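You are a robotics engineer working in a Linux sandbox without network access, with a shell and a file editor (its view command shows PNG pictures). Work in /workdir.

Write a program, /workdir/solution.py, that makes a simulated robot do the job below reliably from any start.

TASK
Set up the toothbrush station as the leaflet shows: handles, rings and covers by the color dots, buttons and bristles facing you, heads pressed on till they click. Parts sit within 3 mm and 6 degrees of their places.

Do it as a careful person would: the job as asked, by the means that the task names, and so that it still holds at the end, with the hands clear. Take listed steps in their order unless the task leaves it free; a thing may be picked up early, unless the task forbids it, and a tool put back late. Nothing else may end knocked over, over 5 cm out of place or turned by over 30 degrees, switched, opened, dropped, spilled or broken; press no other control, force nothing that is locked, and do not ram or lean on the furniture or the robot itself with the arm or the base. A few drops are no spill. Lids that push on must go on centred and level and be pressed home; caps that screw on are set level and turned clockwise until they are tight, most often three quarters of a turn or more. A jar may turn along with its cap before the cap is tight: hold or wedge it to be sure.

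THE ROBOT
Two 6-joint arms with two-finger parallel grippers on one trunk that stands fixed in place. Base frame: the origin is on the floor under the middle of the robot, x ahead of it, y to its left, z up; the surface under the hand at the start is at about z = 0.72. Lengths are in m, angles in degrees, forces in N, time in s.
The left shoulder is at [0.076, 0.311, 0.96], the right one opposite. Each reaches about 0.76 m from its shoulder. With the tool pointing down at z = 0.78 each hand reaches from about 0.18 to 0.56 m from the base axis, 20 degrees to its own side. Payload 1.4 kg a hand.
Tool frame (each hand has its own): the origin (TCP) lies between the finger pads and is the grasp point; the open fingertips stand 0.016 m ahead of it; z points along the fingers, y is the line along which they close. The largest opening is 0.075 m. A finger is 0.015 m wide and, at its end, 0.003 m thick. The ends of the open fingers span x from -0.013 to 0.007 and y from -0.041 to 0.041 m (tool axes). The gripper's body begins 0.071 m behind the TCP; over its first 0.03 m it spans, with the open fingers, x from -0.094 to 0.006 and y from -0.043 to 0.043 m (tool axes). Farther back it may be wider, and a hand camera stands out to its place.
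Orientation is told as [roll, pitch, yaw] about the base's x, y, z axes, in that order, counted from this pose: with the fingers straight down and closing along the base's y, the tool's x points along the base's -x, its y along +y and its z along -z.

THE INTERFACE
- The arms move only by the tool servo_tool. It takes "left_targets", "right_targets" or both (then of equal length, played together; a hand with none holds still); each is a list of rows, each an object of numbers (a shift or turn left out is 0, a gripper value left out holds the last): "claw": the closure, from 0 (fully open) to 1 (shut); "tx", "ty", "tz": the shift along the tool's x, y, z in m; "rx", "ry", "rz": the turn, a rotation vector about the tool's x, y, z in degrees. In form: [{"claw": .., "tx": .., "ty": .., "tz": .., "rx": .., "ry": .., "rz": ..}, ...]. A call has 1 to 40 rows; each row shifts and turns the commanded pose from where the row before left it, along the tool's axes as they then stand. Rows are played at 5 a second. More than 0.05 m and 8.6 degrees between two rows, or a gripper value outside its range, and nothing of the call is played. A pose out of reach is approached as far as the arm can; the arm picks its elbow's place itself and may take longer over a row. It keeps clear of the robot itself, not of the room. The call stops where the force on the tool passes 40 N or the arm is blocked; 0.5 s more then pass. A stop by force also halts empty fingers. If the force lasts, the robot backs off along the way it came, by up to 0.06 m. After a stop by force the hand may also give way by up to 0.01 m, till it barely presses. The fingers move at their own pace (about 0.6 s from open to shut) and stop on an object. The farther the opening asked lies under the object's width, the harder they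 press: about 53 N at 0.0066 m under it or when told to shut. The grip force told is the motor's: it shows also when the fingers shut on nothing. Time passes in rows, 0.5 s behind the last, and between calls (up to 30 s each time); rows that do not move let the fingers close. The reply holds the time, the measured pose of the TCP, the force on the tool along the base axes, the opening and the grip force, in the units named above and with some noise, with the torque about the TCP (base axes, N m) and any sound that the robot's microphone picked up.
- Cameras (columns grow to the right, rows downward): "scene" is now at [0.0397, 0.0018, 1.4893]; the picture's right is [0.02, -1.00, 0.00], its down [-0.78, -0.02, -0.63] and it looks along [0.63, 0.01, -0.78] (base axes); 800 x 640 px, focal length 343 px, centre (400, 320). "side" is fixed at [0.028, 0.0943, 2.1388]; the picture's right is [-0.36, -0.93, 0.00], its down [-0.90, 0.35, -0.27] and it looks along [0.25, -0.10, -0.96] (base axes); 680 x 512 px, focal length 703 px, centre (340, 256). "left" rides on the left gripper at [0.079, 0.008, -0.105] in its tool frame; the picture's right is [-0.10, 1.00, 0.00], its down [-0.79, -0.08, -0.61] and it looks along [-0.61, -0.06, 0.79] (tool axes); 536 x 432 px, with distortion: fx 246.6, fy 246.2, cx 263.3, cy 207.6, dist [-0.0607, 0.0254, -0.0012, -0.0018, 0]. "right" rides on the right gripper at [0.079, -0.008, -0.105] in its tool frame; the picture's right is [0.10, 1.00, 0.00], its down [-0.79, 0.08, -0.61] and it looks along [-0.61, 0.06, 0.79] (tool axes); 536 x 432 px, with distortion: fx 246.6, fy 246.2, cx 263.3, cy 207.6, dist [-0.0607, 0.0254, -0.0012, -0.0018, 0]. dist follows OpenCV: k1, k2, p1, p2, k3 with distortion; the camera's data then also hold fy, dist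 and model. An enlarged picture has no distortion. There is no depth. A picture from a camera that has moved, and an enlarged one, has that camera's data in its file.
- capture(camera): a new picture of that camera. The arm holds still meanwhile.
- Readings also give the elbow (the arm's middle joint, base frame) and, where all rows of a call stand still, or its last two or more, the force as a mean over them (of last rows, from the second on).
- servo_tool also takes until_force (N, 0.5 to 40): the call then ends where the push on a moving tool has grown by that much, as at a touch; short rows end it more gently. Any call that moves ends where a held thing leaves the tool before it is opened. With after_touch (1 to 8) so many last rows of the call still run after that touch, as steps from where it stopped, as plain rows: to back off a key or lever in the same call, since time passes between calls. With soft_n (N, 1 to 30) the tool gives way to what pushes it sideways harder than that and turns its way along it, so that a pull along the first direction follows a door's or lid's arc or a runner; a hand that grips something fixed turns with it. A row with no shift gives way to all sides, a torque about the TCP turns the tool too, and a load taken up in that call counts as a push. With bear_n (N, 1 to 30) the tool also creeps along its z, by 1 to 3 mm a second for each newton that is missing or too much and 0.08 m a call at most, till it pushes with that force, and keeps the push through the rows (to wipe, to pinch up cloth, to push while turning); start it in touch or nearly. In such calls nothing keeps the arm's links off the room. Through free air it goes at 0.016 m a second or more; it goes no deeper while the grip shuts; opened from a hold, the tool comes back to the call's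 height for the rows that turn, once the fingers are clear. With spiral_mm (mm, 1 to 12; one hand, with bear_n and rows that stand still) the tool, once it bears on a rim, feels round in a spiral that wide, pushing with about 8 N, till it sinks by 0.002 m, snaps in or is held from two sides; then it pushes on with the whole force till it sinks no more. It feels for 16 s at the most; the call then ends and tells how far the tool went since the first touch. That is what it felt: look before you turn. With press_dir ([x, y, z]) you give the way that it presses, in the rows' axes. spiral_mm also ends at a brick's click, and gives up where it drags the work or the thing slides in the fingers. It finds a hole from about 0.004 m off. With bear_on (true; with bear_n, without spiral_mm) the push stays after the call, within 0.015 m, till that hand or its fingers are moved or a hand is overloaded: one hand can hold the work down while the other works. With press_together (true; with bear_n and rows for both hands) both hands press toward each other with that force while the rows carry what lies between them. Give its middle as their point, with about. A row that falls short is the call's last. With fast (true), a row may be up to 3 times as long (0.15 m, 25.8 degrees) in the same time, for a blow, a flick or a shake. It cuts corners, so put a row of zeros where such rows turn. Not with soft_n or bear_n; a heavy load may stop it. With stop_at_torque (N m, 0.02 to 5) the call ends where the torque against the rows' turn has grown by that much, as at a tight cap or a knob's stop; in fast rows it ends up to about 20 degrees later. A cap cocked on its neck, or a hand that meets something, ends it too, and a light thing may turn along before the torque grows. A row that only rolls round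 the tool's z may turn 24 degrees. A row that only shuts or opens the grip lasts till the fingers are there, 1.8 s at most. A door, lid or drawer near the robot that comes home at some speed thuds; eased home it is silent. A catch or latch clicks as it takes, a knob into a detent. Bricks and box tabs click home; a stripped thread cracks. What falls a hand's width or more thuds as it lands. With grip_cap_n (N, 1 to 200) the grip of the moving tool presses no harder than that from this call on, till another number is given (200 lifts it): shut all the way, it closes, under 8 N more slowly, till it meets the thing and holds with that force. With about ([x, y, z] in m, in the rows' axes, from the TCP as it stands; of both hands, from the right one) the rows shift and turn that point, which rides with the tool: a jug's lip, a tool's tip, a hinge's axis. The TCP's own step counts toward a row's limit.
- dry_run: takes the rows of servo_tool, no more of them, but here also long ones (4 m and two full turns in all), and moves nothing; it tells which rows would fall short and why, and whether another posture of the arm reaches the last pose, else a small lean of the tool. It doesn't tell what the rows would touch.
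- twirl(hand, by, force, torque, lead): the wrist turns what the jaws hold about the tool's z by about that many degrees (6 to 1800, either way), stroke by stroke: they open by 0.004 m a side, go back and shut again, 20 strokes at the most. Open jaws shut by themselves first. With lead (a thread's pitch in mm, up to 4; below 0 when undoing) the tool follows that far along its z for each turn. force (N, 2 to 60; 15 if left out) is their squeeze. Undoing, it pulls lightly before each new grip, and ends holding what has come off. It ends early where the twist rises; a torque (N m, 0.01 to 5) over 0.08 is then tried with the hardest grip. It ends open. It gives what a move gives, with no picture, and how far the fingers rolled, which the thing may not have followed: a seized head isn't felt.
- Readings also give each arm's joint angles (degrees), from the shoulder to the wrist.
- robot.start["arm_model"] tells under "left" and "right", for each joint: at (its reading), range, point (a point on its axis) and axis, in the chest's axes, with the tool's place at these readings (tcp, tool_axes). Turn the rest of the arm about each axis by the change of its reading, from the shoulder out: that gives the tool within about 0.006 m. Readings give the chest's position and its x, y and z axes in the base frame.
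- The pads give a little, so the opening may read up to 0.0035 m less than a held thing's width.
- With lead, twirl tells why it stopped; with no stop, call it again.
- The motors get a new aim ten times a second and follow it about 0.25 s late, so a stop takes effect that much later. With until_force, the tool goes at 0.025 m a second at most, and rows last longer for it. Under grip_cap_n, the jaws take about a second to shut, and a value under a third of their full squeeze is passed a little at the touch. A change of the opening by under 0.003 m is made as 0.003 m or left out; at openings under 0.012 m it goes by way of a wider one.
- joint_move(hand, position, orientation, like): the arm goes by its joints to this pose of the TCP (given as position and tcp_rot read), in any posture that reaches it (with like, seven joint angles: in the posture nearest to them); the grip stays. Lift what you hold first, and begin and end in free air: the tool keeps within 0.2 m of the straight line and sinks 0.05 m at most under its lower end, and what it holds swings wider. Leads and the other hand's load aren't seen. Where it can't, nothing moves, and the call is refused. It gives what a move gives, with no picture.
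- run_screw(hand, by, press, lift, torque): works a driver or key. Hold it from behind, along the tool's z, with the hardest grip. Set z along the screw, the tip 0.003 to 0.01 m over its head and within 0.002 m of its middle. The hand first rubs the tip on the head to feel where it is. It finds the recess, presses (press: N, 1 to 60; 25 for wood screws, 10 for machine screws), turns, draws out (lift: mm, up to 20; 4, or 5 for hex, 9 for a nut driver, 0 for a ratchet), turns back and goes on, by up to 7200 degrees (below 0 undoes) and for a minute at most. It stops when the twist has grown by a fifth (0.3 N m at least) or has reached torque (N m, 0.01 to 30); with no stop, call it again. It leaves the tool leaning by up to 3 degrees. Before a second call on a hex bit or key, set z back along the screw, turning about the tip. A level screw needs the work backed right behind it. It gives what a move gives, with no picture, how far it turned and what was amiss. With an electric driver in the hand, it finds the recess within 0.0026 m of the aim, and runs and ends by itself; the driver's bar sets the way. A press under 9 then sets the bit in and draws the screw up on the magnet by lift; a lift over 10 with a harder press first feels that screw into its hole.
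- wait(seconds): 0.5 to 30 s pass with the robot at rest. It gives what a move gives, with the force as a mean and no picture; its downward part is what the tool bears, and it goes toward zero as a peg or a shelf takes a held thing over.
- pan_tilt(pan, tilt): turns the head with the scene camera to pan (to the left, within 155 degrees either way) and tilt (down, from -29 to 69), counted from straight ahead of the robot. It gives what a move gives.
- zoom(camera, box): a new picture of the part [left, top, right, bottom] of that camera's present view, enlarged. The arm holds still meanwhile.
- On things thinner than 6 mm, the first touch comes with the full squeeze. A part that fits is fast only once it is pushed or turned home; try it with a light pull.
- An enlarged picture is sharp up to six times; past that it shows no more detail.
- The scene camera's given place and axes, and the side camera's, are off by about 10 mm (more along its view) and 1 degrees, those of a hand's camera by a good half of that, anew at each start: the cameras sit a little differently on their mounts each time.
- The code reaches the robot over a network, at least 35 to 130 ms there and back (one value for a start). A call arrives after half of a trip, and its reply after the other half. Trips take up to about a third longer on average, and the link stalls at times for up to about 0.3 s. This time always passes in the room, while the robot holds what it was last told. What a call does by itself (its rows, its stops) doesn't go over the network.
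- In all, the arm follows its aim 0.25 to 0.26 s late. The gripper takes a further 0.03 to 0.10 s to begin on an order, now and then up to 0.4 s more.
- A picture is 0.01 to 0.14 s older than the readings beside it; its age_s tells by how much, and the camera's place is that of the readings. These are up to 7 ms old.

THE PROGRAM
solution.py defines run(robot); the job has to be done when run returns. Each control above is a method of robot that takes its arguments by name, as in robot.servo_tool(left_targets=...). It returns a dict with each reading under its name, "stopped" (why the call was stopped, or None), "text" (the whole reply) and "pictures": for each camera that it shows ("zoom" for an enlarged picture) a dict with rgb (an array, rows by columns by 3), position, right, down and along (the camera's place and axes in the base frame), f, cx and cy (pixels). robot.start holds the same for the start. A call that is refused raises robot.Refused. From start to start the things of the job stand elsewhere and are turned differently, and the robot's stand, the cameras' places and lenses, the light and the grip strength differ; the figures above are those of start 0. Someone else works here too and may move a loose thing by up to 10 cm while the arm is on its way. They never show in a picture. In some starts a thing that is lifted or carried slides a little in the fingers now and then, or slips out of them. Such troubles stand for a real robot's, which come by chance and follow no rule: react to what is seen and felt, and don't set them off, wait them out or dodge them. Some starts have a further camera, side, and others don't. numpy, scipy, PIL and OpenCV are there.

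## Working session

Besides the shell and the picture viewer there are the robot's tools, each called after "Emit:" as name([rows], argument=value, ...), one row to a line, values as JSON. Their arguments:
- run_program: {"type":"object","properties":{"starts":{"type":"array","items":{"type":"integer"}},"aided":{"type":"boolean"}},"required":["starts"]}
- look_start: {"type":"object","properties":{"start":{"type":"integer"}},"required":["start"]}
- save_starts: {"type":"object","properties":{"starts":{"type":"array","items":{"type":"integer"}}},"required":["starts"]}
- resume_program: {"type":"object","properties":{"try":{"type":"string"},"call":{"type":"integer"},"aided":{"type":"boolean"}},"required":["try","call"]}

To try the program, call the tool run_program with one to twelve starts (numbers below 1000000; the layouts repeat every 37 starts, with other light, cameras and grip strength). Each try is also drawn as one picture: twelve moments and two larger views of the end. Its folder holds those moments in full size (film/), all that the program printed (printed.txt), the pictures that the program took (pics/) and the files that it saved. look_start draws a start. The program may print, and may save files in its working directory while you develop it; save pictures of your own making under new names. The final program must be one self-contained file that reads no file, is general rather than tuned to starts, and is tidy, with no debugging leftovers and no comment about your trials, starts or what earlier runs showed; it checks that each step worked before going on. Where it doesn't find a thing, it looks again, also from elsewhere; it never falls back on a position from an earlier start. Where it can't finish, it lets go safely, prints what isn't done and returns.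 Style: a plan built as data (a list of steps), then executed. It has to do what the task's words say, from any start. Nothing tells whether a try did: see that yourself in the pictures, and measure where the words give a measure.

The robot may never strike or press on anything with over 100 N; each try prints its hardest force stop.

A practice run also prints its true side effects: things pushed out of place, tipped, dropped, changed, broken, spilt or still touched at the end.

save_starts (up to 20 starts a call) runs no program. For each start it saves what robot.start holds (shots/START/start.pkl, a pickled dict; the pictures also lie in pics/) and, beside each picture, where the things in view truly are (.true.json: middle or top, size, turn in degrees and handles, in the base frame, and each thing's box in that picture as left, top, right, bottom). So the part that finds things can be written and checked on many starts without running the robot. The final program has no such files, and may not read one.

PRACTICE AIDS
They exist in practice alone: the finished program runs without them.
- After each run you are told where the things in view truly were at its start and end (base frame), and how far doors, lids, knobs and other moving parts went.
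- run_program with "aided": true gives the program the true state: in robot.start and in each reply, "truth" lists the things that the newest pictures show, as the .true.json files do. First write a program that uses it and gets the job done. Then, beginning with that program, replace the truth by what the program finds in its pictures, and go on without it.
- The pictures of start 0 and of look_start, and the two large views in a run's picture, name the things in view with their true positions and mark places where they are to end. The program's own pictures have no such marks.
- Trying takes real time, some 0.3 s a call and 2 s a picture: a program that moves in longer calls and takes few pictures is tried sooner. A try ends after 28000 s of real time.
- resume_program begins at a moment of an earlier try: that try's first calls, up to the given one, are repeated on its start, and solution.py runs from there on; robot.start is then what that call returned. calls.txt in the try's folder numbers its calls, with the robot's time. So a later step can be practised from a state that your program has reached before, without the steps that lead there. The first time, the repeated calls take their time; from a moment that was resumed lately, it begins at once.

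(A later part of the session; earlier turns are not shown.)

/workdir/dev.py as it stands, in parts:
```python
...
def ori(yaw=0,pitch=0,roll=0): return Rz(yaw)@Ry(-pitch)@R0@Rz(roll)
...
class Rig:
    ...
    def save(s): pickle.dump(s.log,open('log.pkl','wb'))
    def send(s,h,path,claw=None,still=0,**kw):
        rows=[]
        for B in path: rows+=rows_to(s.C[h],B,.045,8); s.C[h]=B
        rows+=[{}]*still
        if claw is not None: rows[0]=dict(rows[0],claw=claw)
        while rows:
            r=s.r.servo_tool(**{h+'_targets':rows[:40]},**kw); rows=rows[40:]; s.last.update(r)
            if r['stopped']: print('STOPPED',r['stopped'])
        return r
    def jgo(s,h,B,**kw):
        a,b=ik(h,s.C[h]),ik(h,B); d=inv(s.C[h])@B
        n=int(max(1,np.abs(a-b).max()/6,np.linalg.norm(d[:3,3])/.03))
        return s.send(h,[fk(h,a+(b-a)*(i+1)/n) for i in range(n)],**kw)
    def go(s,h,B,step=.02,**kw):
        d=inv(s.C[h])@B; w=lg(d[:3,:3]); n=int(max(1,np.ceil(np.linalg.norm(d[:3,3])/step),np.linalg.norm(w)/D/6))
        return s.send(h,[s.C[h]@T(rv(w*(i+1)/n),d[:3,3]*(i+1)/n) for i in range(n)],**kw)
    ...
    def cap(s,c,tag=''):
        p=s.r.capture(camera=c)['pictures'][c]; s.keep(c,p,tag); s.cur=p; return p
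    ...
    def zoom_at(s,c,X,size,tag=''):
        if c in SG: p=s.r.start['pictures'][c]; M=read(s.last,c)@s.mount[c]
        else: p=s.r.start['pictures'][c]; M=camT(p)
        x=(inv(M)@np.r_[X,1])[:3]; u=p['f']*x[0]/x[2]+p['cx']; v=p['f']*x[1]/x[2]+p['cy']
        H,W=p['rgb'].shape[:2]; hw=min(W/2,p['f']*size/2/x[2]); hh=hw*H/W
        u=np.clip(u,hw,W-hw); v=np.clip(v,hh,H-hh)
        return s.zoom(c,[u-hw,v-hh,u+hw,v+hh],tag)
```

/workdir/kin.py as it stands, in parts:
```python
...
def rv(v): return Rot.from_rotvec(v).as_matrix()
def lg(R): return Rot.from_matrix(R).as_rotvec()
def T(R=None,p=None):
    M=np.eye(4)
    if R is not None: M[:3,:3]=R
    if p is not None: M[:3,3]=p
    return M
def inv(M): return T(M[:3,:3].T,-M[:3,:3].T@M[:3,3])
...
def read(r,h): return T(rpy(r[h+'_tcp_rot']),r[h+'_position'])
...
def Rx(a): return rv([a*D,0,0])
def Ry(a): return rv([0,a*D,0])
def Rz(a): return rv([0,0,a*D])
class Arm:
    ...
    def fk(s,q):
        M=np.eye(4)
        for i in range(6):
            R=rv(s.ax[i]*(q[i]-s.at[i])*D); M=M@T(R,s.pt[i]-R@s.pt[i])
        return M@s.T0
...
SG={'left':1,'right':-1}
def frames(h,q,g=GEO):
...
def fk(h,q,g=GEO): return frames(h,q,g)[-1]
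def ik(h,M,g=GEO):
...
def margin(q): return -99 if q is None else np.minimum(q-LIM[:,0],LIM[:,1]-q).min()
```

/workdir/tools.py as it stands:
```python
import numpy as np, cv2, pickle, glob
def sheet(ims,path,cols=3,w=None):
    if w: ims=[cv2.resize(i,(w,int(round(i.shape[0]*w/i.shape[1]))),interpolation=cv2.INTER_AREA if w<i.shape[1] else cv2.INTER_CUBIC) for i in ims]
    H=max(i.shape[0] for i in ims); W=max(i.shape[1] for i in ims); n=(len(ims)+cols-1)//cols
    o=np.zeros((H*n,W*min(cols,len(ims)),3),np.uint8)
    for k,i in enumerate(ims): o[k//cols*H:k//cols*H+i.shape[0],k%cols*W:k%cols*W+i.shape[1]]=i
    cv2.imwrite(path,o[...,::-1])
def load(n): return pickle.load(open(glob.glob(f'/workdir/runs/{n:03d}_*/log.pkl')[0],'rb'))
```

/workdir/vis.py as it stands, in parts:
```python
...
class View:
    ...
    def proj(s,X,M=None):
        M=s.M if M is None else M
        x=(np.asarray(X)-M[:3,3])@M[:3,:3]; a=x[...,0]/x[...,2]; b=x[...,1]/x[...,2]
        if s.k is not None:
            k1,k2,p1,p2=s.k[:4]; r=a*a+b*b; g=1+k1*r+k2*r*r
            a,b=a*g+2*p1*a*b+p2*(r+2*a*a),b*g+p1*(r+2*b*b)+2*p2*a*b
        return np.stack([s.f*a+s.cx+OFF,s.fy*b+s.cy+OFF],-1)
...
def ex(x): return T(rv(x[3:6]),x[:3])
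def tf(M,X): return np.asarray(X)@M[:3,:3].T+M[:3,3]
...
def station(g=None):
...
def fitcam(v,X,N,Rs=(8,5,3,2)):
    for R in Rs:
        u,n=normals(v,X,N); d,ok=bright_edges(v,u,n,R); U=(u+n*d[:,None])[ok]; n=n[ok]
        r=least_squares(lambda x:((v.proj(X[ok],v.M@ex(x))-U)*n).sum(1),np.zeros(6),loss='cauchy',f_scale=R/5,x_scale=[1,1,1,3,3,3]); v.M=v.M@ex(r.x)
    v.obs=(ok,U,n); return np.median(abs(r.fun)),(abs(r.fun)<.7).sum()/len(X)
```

```bash
cd /workdir; sed -i 's/^STN=.*/STN=dict(hx=.065,hy=.13,y1=.093,y2=.031,xh=.03,rh=.0135,xd=.007,rd=.006,xf=-.036,yp=.095,rp=.0145,yt=-.034,rt=.0105,yc=-.093,rc=.0175,yf=.03,fx=.00875,fy=.02075)/' vis.py
python3 - <<'EOF'
import re
s=open('/workdir/vis.py').read()
s=s.replace("r=least_squares(lambda x:((v.proj(X[ok],v.M@ex(x))-U)*n).sum(1),np.zeros(6),loss='cauchy',f_scale=R/5,x_scale=[1,1,1,3,3,3])","r=least_squares(lambda x:((v.proj(X[ok],v.M@ex(x))-U)*n).sum(1)+x[6],np.zeros(7),loss='cauchy',f_scale=R/7,x_scale=[1,1,1,3,3,3,1000])")
open('/workdir/vis.py','w').write(s)
EOF
cat > tmp/st3.py <<'EOF'
import sys; sys.path.insert(0,'/workdir')
from vis import *; from tools import *
L=load(4); X,N=station(); o=np.array([.4,-.02,.757]); C=pickle.load(open('tmp/cams4.pkl','rb')); V={}
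for i in C:
    v=View(L[i]['pic'],C[i][0]); q=fitcam(v,X+o,N,(3,2,2)); V[i]=v; C[i]=(v.M,q)
pickle.dump(C,open('tmp/cams4.pkl','wb'))
E=[]
for i in V:
    if L[i]['tag']=='calz': e=inv(V[i].M)@V[i-1].M; E.append(np.r_[e[:3,3]*1e3,lg(e[:3,:3])/D,C[i][1],C[i-1][1]])
print(np.mean(E,0).round(2),np.std(E,0).round(2))
for i in (4,5): v=V[i]; print(L[i]['cam'],((v.M-v.M0)[:3,3]*1e3).round(1),(lg(v.M[:3,:3]@v.M0[:3,:3].T)/D).round(2))
EOF
python3 tmp/st3.py
cat > tmp/err1.py <<'EOF'
import sys; sys.path.insert(0,'/workdir')
from vis import *; from tools import *
np.set_printoptions(suppress=True,linewidth=200)
L=load(4); C=pickle.load(open('tmp/cams4.pkl','rb'))
def grav(h,q):
    F=frames(h,q); s=SG[h]
    ms=[(1,1.2,[0,0,.132]),(2,1.0,[-.05,0,.12]),(3,.45,[0,0,.05]),(4,.35,[0,0,.03]),(5,.6,[0.003,0,.08])]
    ax=[-s*F[0][:3,2],F[1][:3,1],F[2][:3,1],F[3][:3,1],-s*F[4][:3,0],-s*F[5][:3,2]]
    return np.array([sum(ax[j]@np.cross(tf(F[i],c)-F[j][:3,3],[0,0,-9.81*m]) for i,m,c in ms if i>=j) for j in range(6)])
for h in SG:
    I=[i for i in C if L[i]['tag']=='calz' and L[i]['cam']==h]
    mount=np.mean([inv(read(L[i]['read'],h))@View(L[i]['pic']).M0 for i in I],0); mount[:3,:3]=Rot.from_matrix(mount[:3,:3]).as_matrix()
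    Q=np.array([ik(h,read(L[i]['read'],h)) for i in I]); Qc=np.array([ik(h,L[i]['cmd'][h]) for i in I]); G=np.array([grav(h,q) for q in Q])
    for mode in ('off','off+grav','off+grav+sign','off+grav+dir'):
        def res(x):
            W=T(rv(x[24:27]*D),np.array([.4,-.02,.757])+x[27:30]/1e3)@T(None,[-.4,.02,-.757]); m=mount@ex(np.r_[x[:3]/1e3,x[3:6]*D]); o=[]
            for k,i in enumerate(I):
                dq=x[6:12]+('grav' in mode)*x[12:18]*G[k]+('sign' in mode)*x[18:24]*np.sign(G[k])+('dir' in mode)*x[18:24]*np.sign(Qc[k]-Q[k])
                P=T(None,[.079,0,-.105]); e=inv(fk(h,Q[k]+dq)@m)@W@C[i][0]; o+=[e[:3,3]*1e3,lg(e[:3,:3])/D*4]
            return np.r_[np.concatenate(o),x[:24]*.02,x[24:27]*20,x[27:29]*1,x[29]*.02]
        r=least_squares(res,np.zeros(30)); x=r.x.round(2); e=r.fun[:6*len(I)].reshape(-1,6)
        print(h,mode,'rms',(e.std(0)/[1,1,1,4,4,4]).round(2),'\n  mount',x[:6],'off',x[6:12],'k',x[12:18],'b',x[18:24],'W',x[24:])
    print('cmd-read', (Qc-Q).mean(0).round(2),np.abs(Qc-Q).mean(0).round(2),np.abs(Qc-Q).max(0).round(2)); print('grav',G.mean(0).round(2),G.std(0).round(2))
EOF
python3 tmp/err1.py
```

```text
[-0.02 -0.09 -0.37 -0.02 -0.   -0.01  0.05  0.97  0.08  0.97] [0.37 0.35 0.28 0.05 0.08 0.07 0.01 0.04 0.01 0.03]
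scene [-7.8  1.6  8.4] [-0.08 -0.26  0.38]
side [-6.  -2.3 -7. ] [ 0.17 -0.21  0.89]
left off rms [0.69 0.87 0.71 0.18 0.21 0.2 ] 
  mount [ 0.73  0.34 -4.49 -0.46  0.8  -1.  ] off [ 0.11  0.05 -0.05 -0.59 -0.17 -0.52] k [ 0.  0.  0.  0. -0.  0.] b [ 0. -0. -0.  0.  0. -0.] W [-0.08  0.19 -0.09  8.33 -1.52  7.49]
left off+grav rms [0.74 0.75 0.79 0.14 0.22 0.16] 
  mount [ 0.71  0.18 -4.24 -0.4   0.74 -1.04] off [ 0.19 -0.57  0.62 -0.85 -0.08 -0.43] k [-0.    0.07 -0.05  0.14 -0.01  4.46] b [ 0. -0. -0.  0.  0.  0.] W [-0.06  0.18 -0.09  7.5  -1.23  6.11]
left off+grav+sign rms [0.77 0.65 0.8  0.14 0.22 0.14] 
  mount [ 0.67 -0.31 -3.93 -0.45  0.72 -1.07] off [ 0.21 -0.91  0.52 -0.98 -0.05 -0.4 ] k [-0.    0.07 -0.11  0.37 -0.12 -8.11] b [-0.    0.36  0.52  0.    0.04  0.1 ] W [-0.07  0.19 -0.08  7.24 -1.14  5.31]
left off+grav+dir rms [0.71 0.72 0.66 0.14 0.16 0.16] 
  mount [ 0.75  0.6  -4.68 -0.42  0.8  -1.09] off [ 0.25 -0.47  0.55 -0.71 -0.06 -0.47] k [ 0.    0.07 -0.07  0.09  0.1   1.03] b [-0.13 -0.03 -0.08 -0.04 -0.04 -0.06] W [-0.05  0.18 -0.09  7.62 -1.17  7.24]
cmd-read [ 1.18 -2.38  4.55 -2.97  0.85 -3.19] [2.61 2.8  5.26 3.37 2.23 3.75] [15.93 14.82 27.82 18.61 10.53 29.78]
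grav [ 0.    4.23  5.1   0.5   0.02 -0.  ] [0.   2.86 0.26 0.26 0.11 0.  ]
right off rms [0.74 1.03 0.82 0.17 0.17 0.18] 
  mount [-1.73  0.41 -8.69 -0.42 -0.56  0.37] off [-0.28  0.24  0.2   2.99 -1.13 -3.53] k [-0. -0.  0. -0. -0. -0.] b [-0. -0. -0.  0.  0.  0.] W [ 0.03  0.07 -0.06 -3.9   1.1   7.31]
right off+grav rms [0.74 1.07 0.72 0.17 0.15 0.17] 
  mount [-1.78 -0.14 -8.56 -0.38 -0.52  0.36] off [-0.33  0.19 -0.39  2.93 -1.14 -3.57] k [ 0.    0.01  0.12  0.08 -0.32 20.69] b [ 0. -0. -0.  0.  0.  0.] W [ 0.05  0.06 -0.06 -3.76  1.    6.73]
right off+grav+sign rms [0.74 1.06 0.73 0.15 0.14 0.13] 
  mount [-1.76 -0.06 -8.55 -0.4  -0.54  0.37] off [-0.32  0.1  -0.29  2.76 -1.13 -3.58] k [-0.    0.01  0.16 -0.16 -0.81 28.4 ] b [ 0.    0.1  -0.29  0.28  0.13 -0.02] W [ 0.05  0.05 -0.06 -3.72  1.01  6.86]
right off+grav+dir rms [0.58 1.05 0.54 0.13 0.13 0.18] 
  mount [-1.77  0.15 -8.8  -0.33 -0.5   0.36] off [-0.28  0.03 -1.03  3.11 -1.08 -3.54] k [-0.    0.05  0.21  0.01 -0.59 18.99] b [-0.13 -0.1   0.   -0.05 -0.08 -0.05] W [ 0.04  0.05 -0.06 -3.53  1.1   7.72]
cmd-read [ 0.01  0.05 -0.09  0.07  0.17 -0.01] [0.32 0.82 0.92 0.94 1.06 0.74] [0.67 1.54 1.43 1.29 1.71 1.  ]
grav [0.   5.19 4.95 0.34 0.03 0.  ] [0.   2.06 0.21 0.26 0.21 0.01]
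```

```bash
cd /workdir; cat > tmp/a.py <<'EOF'
import sys; sys.path.insert(0,'/workdir')
from vis import *; from tools import *
np.set_printoptions(suppress=True,linewidth=200)
L=load(4)
for i,l in enumerate(L):
    if l['tag']=='cal' and (l['cam']=='left' and i<24 or i>90):
        h=l['cam']; q=ik(h,read(l['read'],h)); print(i,h,q.round(0),(ik(h,l['cmd'][h])-q).round(1),l['read']['stopped'],l['read'][h+'_position'],[k for k in l['read'] if not k.startswith(('left_','right_','time','truth','stopped'))])
EOF
python3 tmp/a.py; cat runs/004*/printed.txt; head -12 runs/004*/calls.txt
```

```text
8 left [ 44. -18. 105.  80.  85. -36.] [ 0.8 -0.5  1.1 -1.2 -0.5  0.8] None [0.2101, 0.167, 1.0408] ['chest position', 'chest axes', 'head pan, tilt', "left joints allow a turn about the tool's z of"]
10 left [44. 21. 95. 43. 88. 57.] [-0.5  0.9 -1.1 -1.2  0.8  0.8] None [0.3349, -0.0268, 0.9192] ['chest position', 'chest axes', 'head pan, tilt', "left joints allow a turn about the tool's z of"]
12 left [  6. -27. 140.  41.  54. -63.] [-0.4 -0.6  0.8 -0.9 -1.1 -0.9] None [0.2861, 0.21, 0.9378] ['chest position', 'chest axes', 'head pan, tilt', "left joints allow a turn about the tool's z of"]
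14 left [ 38. -13. 138.  28.  71.  24.] [ 0.4  0.4 -1.  -1.2  0.8  0.7] None [0.2263, 0.0819, 0.9092] ['chest position', 'chest axes', 'head pan, tilt', "left joints allow a turn about the tool's z of"]
16 left [ -1.  -9.  98.  81.  73. -27.] [-0.6  0.6 -1.1  1.   0.6 -1.1] None [0.2854, 0.2731, 1.0423] ['chest position', 'chest axes', 'head pan, tilt', "left joints allow a turn about the tool's z of"]
18 left [ 56.  26.  72.  81.  90. -15.] [-0.1  0.4 -0.5 -0.7  0.9  0.4] None [0.2596, 0.0178, 0.9821] ['chest position', 'chest axes', 'head pan, tilt', "left joints allow a turn about the tool's z of"]
20 left [57. 20. 84. 71. 99. 53.] [ 0.5 -2.   1.6 -1.3  1.   0.8] None [0.2482, -0.0043, 0.9583] ['chest position', 'chest axes', 'head pan, tilt', "left joints allow a turn about the tool's z of"]
22 left [59. 10. 85. 70. 89. 26.] [ 0.5 -1.4  0.9 -0.2 -0.8 -0.8] None [0.2124, 0.0001, 1.0133] ['chest position', 'chest axes', 'head pan, tilt', "left joints allow a turn about the tool's z of"]
92 right [ -7. -15. 126.  45.  66. -49.] [ 0.3 -0.7 -1.3  1.   0.7  0.6] None [0.3364, -0.2964, 0.9552] ['chest position', 'chest axes', 'head pan, tilt', "left joints allow a turn about the tool's z of", 'left hand out of reach, approached as far as the arm can', "right joints allow a turn about the tool's z of"]
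94 right [50. 14. 85. 65. 89. 61.] [ 0.1  1.2 -1.4  1.1  0.7  0.6] None [0.2723, 0.0188, 1.0019] ['chest position', 'chest axes', 'head pan, tilt', "left joints allow a turn about the tool's z of", 'left hand out of reach, approached as far as the arm can', "right joints allow a turn about the tool's z of"]
96 right [ 30.  16.  80.  75. 101.   4.] [-0.3  0.9 -1.   0.9  1.2 -0.7] None [0.3676, -0.1598, 1.0075] ['chest position', 'chest axes', 'head pan, tilt', "left joints allow a turn about the tool's z of", 'left hand out of reach, approached as far as the arm can', "right joints allow a turn about the tool's z of"]
98 right [ 10. -15. 131.  45.  54. -29.] [-0.6 -0.9  0.9 -1.1 -1.4 -0.7] None [0.2749, -0.1791, 0.9382] ['chest position', 'chest axes', 'head pan, tilt', "left joints allow a turn about the tool's z of", 'left hand out of reach, approached as far as the arm can', "right joints allow a turn about the tool's z of"]
100 right [ 26. -25. 144.  27.  78. -64.] [ 0.2 -0.5  0.8 -1.3  0.7 -0.9] None [0.3071, -0.1836, 0.9189] ['chest position', 'chest axes', 'head pan, tilt', "left joints allow a turn about the tool's z of", 'left hand out of reach, approached as far as the arm can', "right joints allow a turn about the tool's z of"]
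102 right [ 33. -13. 130.  44.  85. -30.] [ 0.1  0.4 -1.   0.9  0.7  0.5] None [0.2738, -0.1694, 0.9203] ['chest position', 'chest axes', 'head pan, tilt', "left joints allow a turn about the tool's z of", 'left hand out of reach, approached as far as the arm can', "right joints allow a turn about the tool's z of"]
1 0.1 s zoom
2 0.1 s zoom
3 0.2 s zoom
4 0.2 s zoom
5 3.8 s servo_tool
6 3.9 s capture
7 3.9 s zoom
8 7.9 s servo_tool
9 7.9 s capture
10 8.0 s zoom
11 12.9 s servo_tool
12 13.0 s capture
```

```bash
cd /workdir; cat > tmp/a.py <<'EOF'
import sys; sys.path.insert(0,'/workdir')
from vis import *; from tools import *
np.set_printoptions(suppress=True,linewidth=200)
L=load(4)
for i,l in enumerate(L):
    if l['tag']=='cal' and (l['cam']=='left' and i>=22):
        h=l['cam']; q=ik(h,read(l['read'],h)); print(i,h,q.round(0),(ik(h,l['cmd'][h])-q).round(1),l['read'][h+'_position'],l['read'].get('left hand out of reach, approached as far as the arm can'))
EOF
python3 tmp/a.py
```

```text
22 left [59. 10. 85. 70. 89. 26.] [ 0.5 -1.4  0.9 -0.2 -0.8 -0.8] [0.2124, 0.0001, 1.0133] None
24 left [ -0. -24. 115.  75.  72. -17.] [-0.7 -0.5  1.3  0.4 -1.3 -0.8] [0.2342, 0.2623, 1.0172] None
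26 left [ 42.  -4. 115.  49.  87. -46.] [ 0.3  0.6 -0.3 -1.1  0.7 -1. ] [0.3025, 0.1113, 0.9554] None
28 left [ 23. -62. 142.  48.  77. -71.] [-1.1 -0.4  1.2 -0.4 -1.6 -1.1] [0.2488, 0.2257, 1.0222] None
30 left [ 36. -25. 126.  42.  99. -39.] [ 0.3 -0.1 -1.  -1.2  1.   0.6] [0.311, 0.1826, 1.0032] None
32 left [ 52. -30. 124.  54. 102.   7.] [ 0.2 -0.6 -1.1  1.   0.8  0.6] [0.2215, 0.1395, 1.0055] None
34 left [ 29. -28. 114.  70. 110.  -5.] [-0.5  0.  -0.5  0.5  1.1 -0.9] [0.2568, 0.2583, 1.0421] None
36 left [ 56.   5.  88.  79.  93. -25.] [ 0.4  0.7 -0.7  0.5 -0.9 -1.1] [0.2434, 0.0777, 1.0267] None
38 left [ 63.  17.  85.  56. 108.  56.] [ 0.4  0.7 -0.4 -1.3  1.1  0.9] [0.2635, -0.0648, 0.9851] None
40 left [ 23.  -3. 119.  41.  80. -17.] [-0.6 -1.   1.  -1.2 -1.  -1. ] [0.3387, 0.1658, 0.934] None
42 left [59. 11. 96. 64. 94. -7.] [ 0.1  0.7 -0.6  0.5  0.9  0.5] [0.2376, 0.0357, 0.9652] None
44 left [ 32. -23. 109.  75.  93.  57.] [-0.6 -0.4  1.   0.9 -0.9  0.5] [0.2259, 0.1629, 1.0428] None
46 left [ 14. -41. 134.  62.  85.   6.] [-10.9  -9.2  14.1  -9.1  -6.  -29.8] [0.2035, 0.2444, 0.9689] row 9 (row 9: the arm would meet the robot's body; short by 0.005 m and 2.0 degrees)
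48 left [ 21.  41.  47.  76.  75. -75.] [ 11.9 -12.9  27.  -16.6   7.7  -8.7] [0.5206, 0.1256, 0.9859] row 9 (row 9: the arm would meet the robot's body; short by 0.005 m and 2.0 degrees)
50 left [34.  6. 82. 77. 93. 67.] [ 13.8 -14.8  26.2 -14.   10.5  -5.4] [0.3209, 0.0836, 1.0513] row 9 (row 9: the arm would meet the robot's body; short by 0.005 m and 2.0 degrees)
52 left [ 58.   5.  99.  40. 108.  62.] [ 15.9 -11.   27.8 -18.6   9.1  -8.9] [0.2936, -0.0492, 1.012] row 9 (row 9: the arm would meet the robot's body; short by 0.005 m and 2.0 degrees)
54 left [ 22. -26. 137.  36.  72. -11.] [ -1.1  -6.7  13.6  -5.9  -2.3 -21.8] [0.2709, 0.1664, 0.9473] row 9 (row 9: the arm would meet the robot's body; short by 0.005 m and 2.0 degrees)
```

```bash
cd /workdir; python3 - <<'EOF'
s=open('dev.py').read()
s=s.replace("            if r['stopped']: print('STOPPED',r['stopped'])\n","""            if r['stopped']: print('STOPPED',r['stopped'])
            for k in r:
                if 'reach' in k: print('SHORT',r[k]); s.sync(h); return r
""")
s+='''    def sync(s,h):
        r=s.r.joint_move(hand=h,position=s.last[h+'_position'],orientation=s.last[h+'_tcp_rot']); s.C[h]=read(s.last,h); t=s.last['time_s']; s.last.update(r)
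        print('sync',r['time_s']-t,((read(r,h)-s.C[h])[:3,3]*1e3).round(1))
    def lookat(s,h,X,d,el,az,up=20,roll=0):
        """camera d from X, elevation el, heading az; X appears up degrees above the picture's middle"""
        w=Rz(az)@Ry(el)@[1,0,0]; Rc=Rz(az)@Ry(el)@np.array([[0,0,1],[1,0,0],[0,1,0.]])@Rz(roll)@Rx(-up)
        return T(Rc,np.array(X)-d*w)@inv(s.mount[h])
'''
open('dev.py','w').write(s)
EOF
cat > tmp/a.py <<'EOF'
import sys; sys.path.insert(0,'/workdir')
from dev import *
np.set_printoptions(suppress=True,linewidth=200)
class Rb: start=pickle.load(open('shots/0/start.pkl','rb'))
g=Rig(Rb)
for h,X,d,el,az in [('right',[.54,-.22,.76],.22,25,0),('right',[.54,-.22,.76],.2,35,40),('right',[.54,-.22,.76],.2,65,0),('right',[.4,-.3,.745],.22,80,0),('right',[.4,-.3,.745],.22,35,70),('right',[.4,-.3,.745],.22,35,-70),('left',[.346,.191,.78],.22,30,-30),('right',[.55,-.07,.76],.22,30,30),('right',[.383,-.213,.77],.2,30,30)]:
    M=g.lookat(h,X,d,el,az,22); print(M[:3,3].round(3),M[:3,2].round(2),(M@g.mount[h])[:3,3].round(3),ik(h,M))
EOF
python3 tmp/a.py
```

```text
[ 0.471 -0.221  0.844] [ 0.76  0.   -0.65] [ 0.341 -0.22   0.853] [ 13.31358699  15.35028073 133.76373078 -17.59736514 100.01777542  14.39766131]
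[ 0.513 -0.245  0.844] [ 0.48  0.41 -0.77] [ 0.414 -0.325  0.875] [  0.9188682   28.29356384 106.46824926  12.86954715  66.46618043 -26.55445002]
[ 0.55  -0.221  0.851] [ 0.16  0.   -0.99] [ 0.455 -0.22   0.941] [ 8.34935913 59.6925189  43.6886963  67.45881942 91.3083929  13.85993428]
[ 0.43  -0.301  0.85 ] [-0.1   0.   -0.99] [ 0.362 -0.3    0.962] [-0.75352105 41.74584413 78.74023923 65.26171033 90.04577783  4.86806019]
[ 0.383 -0.35   0.84 ] [ 0.22  0.59 -0.77] [ 0.338 -0.469  0.871] [-21.37556603  20.93398987 115.4578374   44.7702025   50.76231569 -86.1825835 ]
[ 0.381 -0.251  0.84 ] [ 0.22 -0.59 -0.77] [ 0.338 -0.131  0.871] [ 21.42510518  18.81355282 118.47838263  43.83391892 129.23856881  97.43364795]
[0.295 0.221 0.871] [ 0.6  -0.35 -0.72] [0.181 0.286 0.89 ] [ 11.48116312 -28.85483789 159.9699804    6.09781444  77.18679809  -7.97045049]
[ 0.498 -0.102  0.85 ] [ 0.6   0.35 -0.72] [ 0.385 -0.165  0.87 ] [ 22.55464971  26.52757763 111.84893829  -2.38339393  84.78247356   0.26997292]
[ 0.346 -0.236  0.85 ] [ 0.6   0.35 -0.72] [ 0.233 -0.3    0.87 ] [  4.79187147  -9.68212839 154.30172914  -6.00420648  72.68203236 -13.01814726]
```

```bash
cd /workdir; cat > solution.py <<'EOF'
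import sys; sys.path.insert(0,'/workdir')
from dev import *
def run(robot):
    g=Rig(robot); rng=np.random.default_rng(1)
    P={t['name'].split()[0]+'_'+t['name'].split()[-1]:np.array(t['centre']) for t in robot.start['truth']}
    P['h1']=np.array([.505,-.195,.765]);P['h2']=np.array([.505,-.25,.765]); P['st']=np.array([.34,-.13,.745])
    for k in ('blue_handle','h1','pink_ring','red_timer','small_tube','teal_cup','purple_case','yellow_cover'):
        g.zoom_at('scene',P[k],.2,k)
    home=dict(g.C)
    def view(h,X,d,el,az,names):
        M=g.lookat(h,X,d,el,az,22); U=g.C[h].copy(); U[2,3]=max(U[2,3],.92); V=M.copy(); V[2,3]=max(.92,V[2,3])
        if margin(ik(h,U))>0: g.go(h,U)
        if margin(ik(h,V))>0: g.jgo(h,V)
        g.jgo(h,M,still=2); g.cap(h,'wide')
        for n,s in names: g.zoom_at(h,P[n],s,n)
    h='right'
    view(h,[.54,-.22,.76],.23,25,0,[('h1',.11),('h2',.11),('pink_ring',.07),('yellow_cover',.07),('teal_cup',.1)])
    view(h,[.52,-.22,.76],.2,35,55,[('h1',.11),('h2',.11),('pink_ring',.07),('green_ring',.07),('teal_cup',.1),('purple_case',.1)])
    view(h,[.54,-.22,.76],.2,68,0,[('h1',.11),('h2',.11),('pink_ring',.06),('green_ring',.06),('teal_cup',.1),('yellow_cover',.07)])
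    view(h,[.4,-.3,.745],.22,80,0,[('blue_handle',.22),('red_timer',.12)])
    view(h,[.4,-.3,.745],.22,35,70,[('yellow_handle',.18),('red_timer',.12),('h2',.11)])
    view(h,[.4,-.3,.745],.22,35,-70,[('blue_handle',.18),('red_timer',.12),('yellow_cover',.07)])
    view(h,[.55,-.07,.76],.22,30,30,[('teal_cup',.1),('purple_case',.1)])
    view(h,[.383,-.213,.77],.22,28,30,[('red_timer',.12),('st',.12),('h1',.11)])
    U=g.C[h].copy(); U[2,3]=.93; g.go(h,U); g.jgo(h,home[h])
    h='left'
    view(h,[.346,.191,.78],.24,35,-60,[('small_tube',.16)])
    view(h,[.346,.191,.78],.24,65,0,[('small_tube',.16)])
    view(h,[.346,.191,.78],.26,45,30,[('small_tube',.16)])
    U=g.C[h].copy(); U[2,3]=.95; g.go(h,U); g.jgo(h,home[h])
    c=np.array([.33,.05,1.03])
    g.zoom_at('scene',c,.42,'bg'); g.zoom_at('side',c,.42,'bg')
    for claw in (0,1):
        n=0; g.claw(h,claw)
        while n<(30,12)[claw]:
            M=T(ori(rng.uniform(-110,30),rng.uniform(-30,110),rng.uniform(-118,118)),c)@T(None,[.01,0,.07]); q=ik(h,M)
            if margin(q)<5 or q[1]<-35: continue
            a=ik(h,g.C[h])
            if min(min(fk(h,a+(q-a)*t)[2,3],(fk(h,a+(q-a)*t)@g.mount[h])[2,3]) for t in np.linspace(0,1,20))<.89: continue
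            g.jgo(h,M,still=2); g.zoom_at('scene',c,.42,'grip%d'%claw); g.zoom_at('side',c,.42,'grip%d'%claw); n+=1
    g.save()
EOF
```

```text
(no output)
```

Emit:
run_program(starts=[0], aided=true)

```text
start 0: the program ran to its end; ended at 247 s after 217 calls; force stops 0; side effects: none; picture: runs/005_start0/film.png
truly, at the start (base frame, m): blue toothbrush handle middle [0.4, -0.294, 0.745], turned -90.0 degrees; blue name ring middle [0.579, 0.16, 0.743], turned -90.0 degrees; blue bristle cover middle [0.572, -0.335, 0.747], turned 139.0 degrees; green toothbrush handle middle [0.401, 0.321, 0.745], turned -90.0 degrees; green name ring middle [0.579, -0.252, 0.743], turned -90.0 degrees; green bristle cover middle [0.532, 0.291, 0.747], turned 0.0 degrees; pink toothbrush handle middle [0.401, 0.256, 0.745], turned -90.0 degrees; pink name ring middle [0.579, -0.2, 0.743], turned -90.0 degrees; pink bristle cover middle [0.572, 0.325, 0.747], turned -90.0 degrees; yellow toothbrush handle middle [0.4, -0.36, 0.745], turned -90.0 degrees; yellow name ring middle [0.579, 0.212, 0.743], turned -90.0 degrees; yellow bristle cover middle [0.517, -0.315, 0.747], turned -90.0 degrees; small toothpaste tube middle [0.346, 0.191, 0.781], turned -169.0 degrees; purple floss case middle [0.531, -0.022, 0.757], turned -96.0 degrees; red sand timer middle [0.383, -0.213, 0.767], turned -122.0 degrees; teal rinse cup middle [0.578, -0.133, 0.756], turned -176.0 degrees
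truly, at the end (base frame, m): blue toothbrush handle middle [0.4, -0.294, 0.745], turned -90.0 degrees; blue name ring middle [0.579, 0.16, 0.743], turned -90.0 degrees; blue bristle cover middle [0.572, -0.335, 0.747], turned 139.0 degrees; green toothbrush handle middle [0.401, 0.321, 0.745], turned -90.0 degrees; green name ring middle [0.579, -0.252, 0.743], turned -90.0 degrees; green bristle cover middle [0.532, 0.291, 0.747], turned 0.0 degrees; pink toothbrush handle middle [0.401, 0.256, 0.745], turned -90.0 degrees; pink name ring middle [0.579, -0.2, 0.743], turned -90.0 degrees; pink bristle cover middle [0.572, 0.325, 0.747], turned -90.0 degrees; yellow toothbrush handle middle [0.4, -0.36, 0.745], turned -90.0 degrees; yellow name ring middle [0.579, 0.212, 0.743], turned -90.0 degrees; yellow bristle cover middle [0.517, -0.315, 0.747], turned -90.0 degrees; small toothpaste tube middle [0.346, 0.191, 0.781], turned -169.0 degrees; purple floss case middle [0.531, -0.022, 0.757], turned -96.0 degrees; red sand timer middle [0.383, -0.213, 0.767], turned -122.0 degrees; teal rinse cup middle [0.578, -0.133, 0.756], turned -176.0 degrees
```

```bash
cd /workdir; cat runs/005*/printed.txt; python3 -c "
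from tools import *
L=load(5); print(' '.join('%d:%s'%(i,l['tag']) for i,l in enumerate(L[:62])))
sheet([L[i]['pic']['rgb'][::-1,::-1] for i in (13,15,16,19,21,24,26,28,30)],'tmp/a.png',3)"
```

```text
0:start 1:start 2:start 3:start 4:blue_handle 5:h1 6:pink_ring 7:red_timer 8:small_tube 9:teal_cup 10:purple_case 11:yellow_cover 12:wide 13:h1 14:h2 15:pink_ring 16:yellow_cover 17:teal_cup 18:wide 19:h1 20:h2 21:pink_ring 22:green_ring 23:teal_cup 24:purple_case 25:wide 26:h1 27:h2 28:pink_ring 29:green_ring 30:teal_cup 31:yellow_cover 32:wide 33:blue_handle 34:red_timer 35:wide 36:yellow_handle 37:red_timer 38:h2 39:wide 40:blue_handle 41:red_timer 42:yellow_cover 43:wide 44:teal_cup 45:purple_case 46:wide 47:red_timer 48:st 49:h1 50:wide 51:small_tube 52:wide 53:small_tube 54:wide 55:small_tube 56:bg 57:bg 58:grip0 59:grip0 60:grip0 61:grip0
```

View /workdir/tmp/a.png

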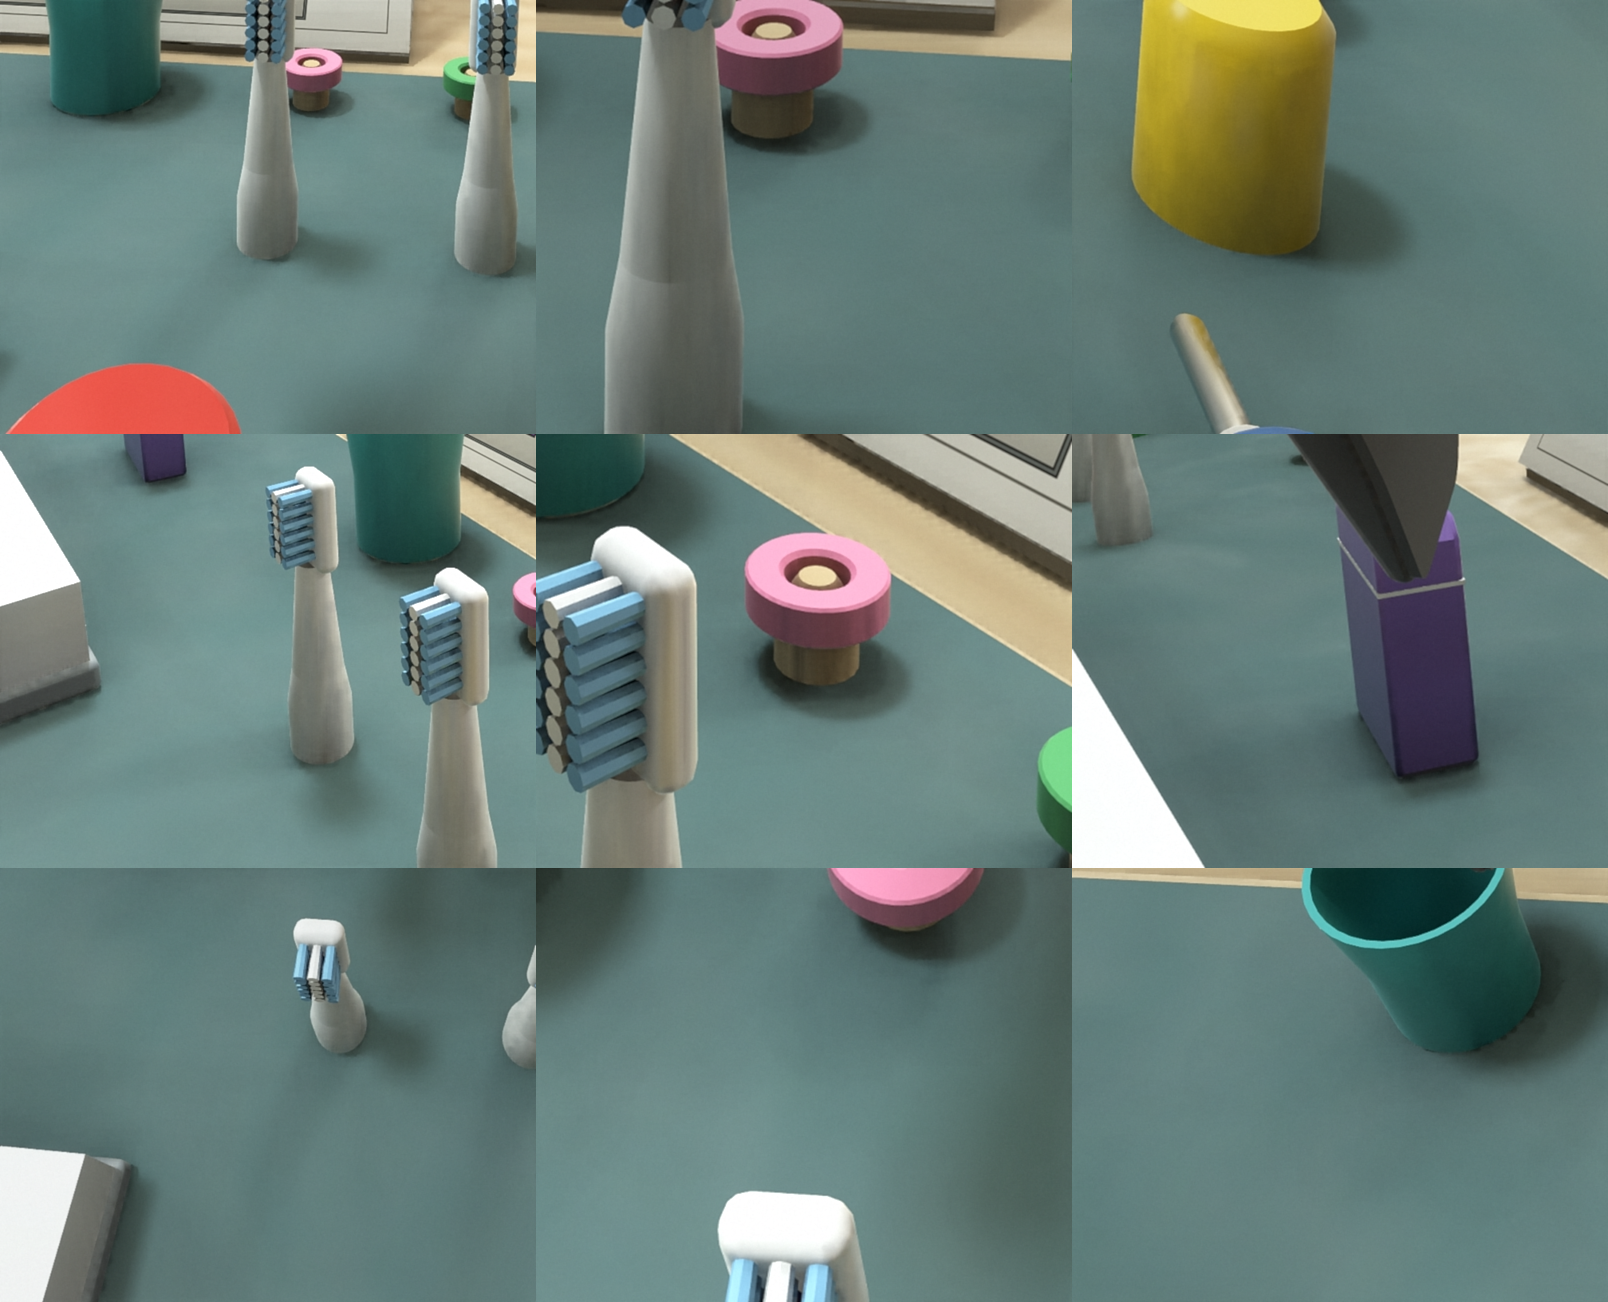

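```bash
cd /workdir; python3 -c "
from tools import *
L=load(5)
sheet([L[i]['pic']['rgb'][::-1,::-1] for i in (33,36,40,41,47,48,51,53,55)],'tmp/a.png',3,480)
sheet([L[i]['pic']['rgb'] for i in (58,60,62,64,66,68,70,72,118)],'tmp/b.png',3,500)"
```

```text
(no output)
```

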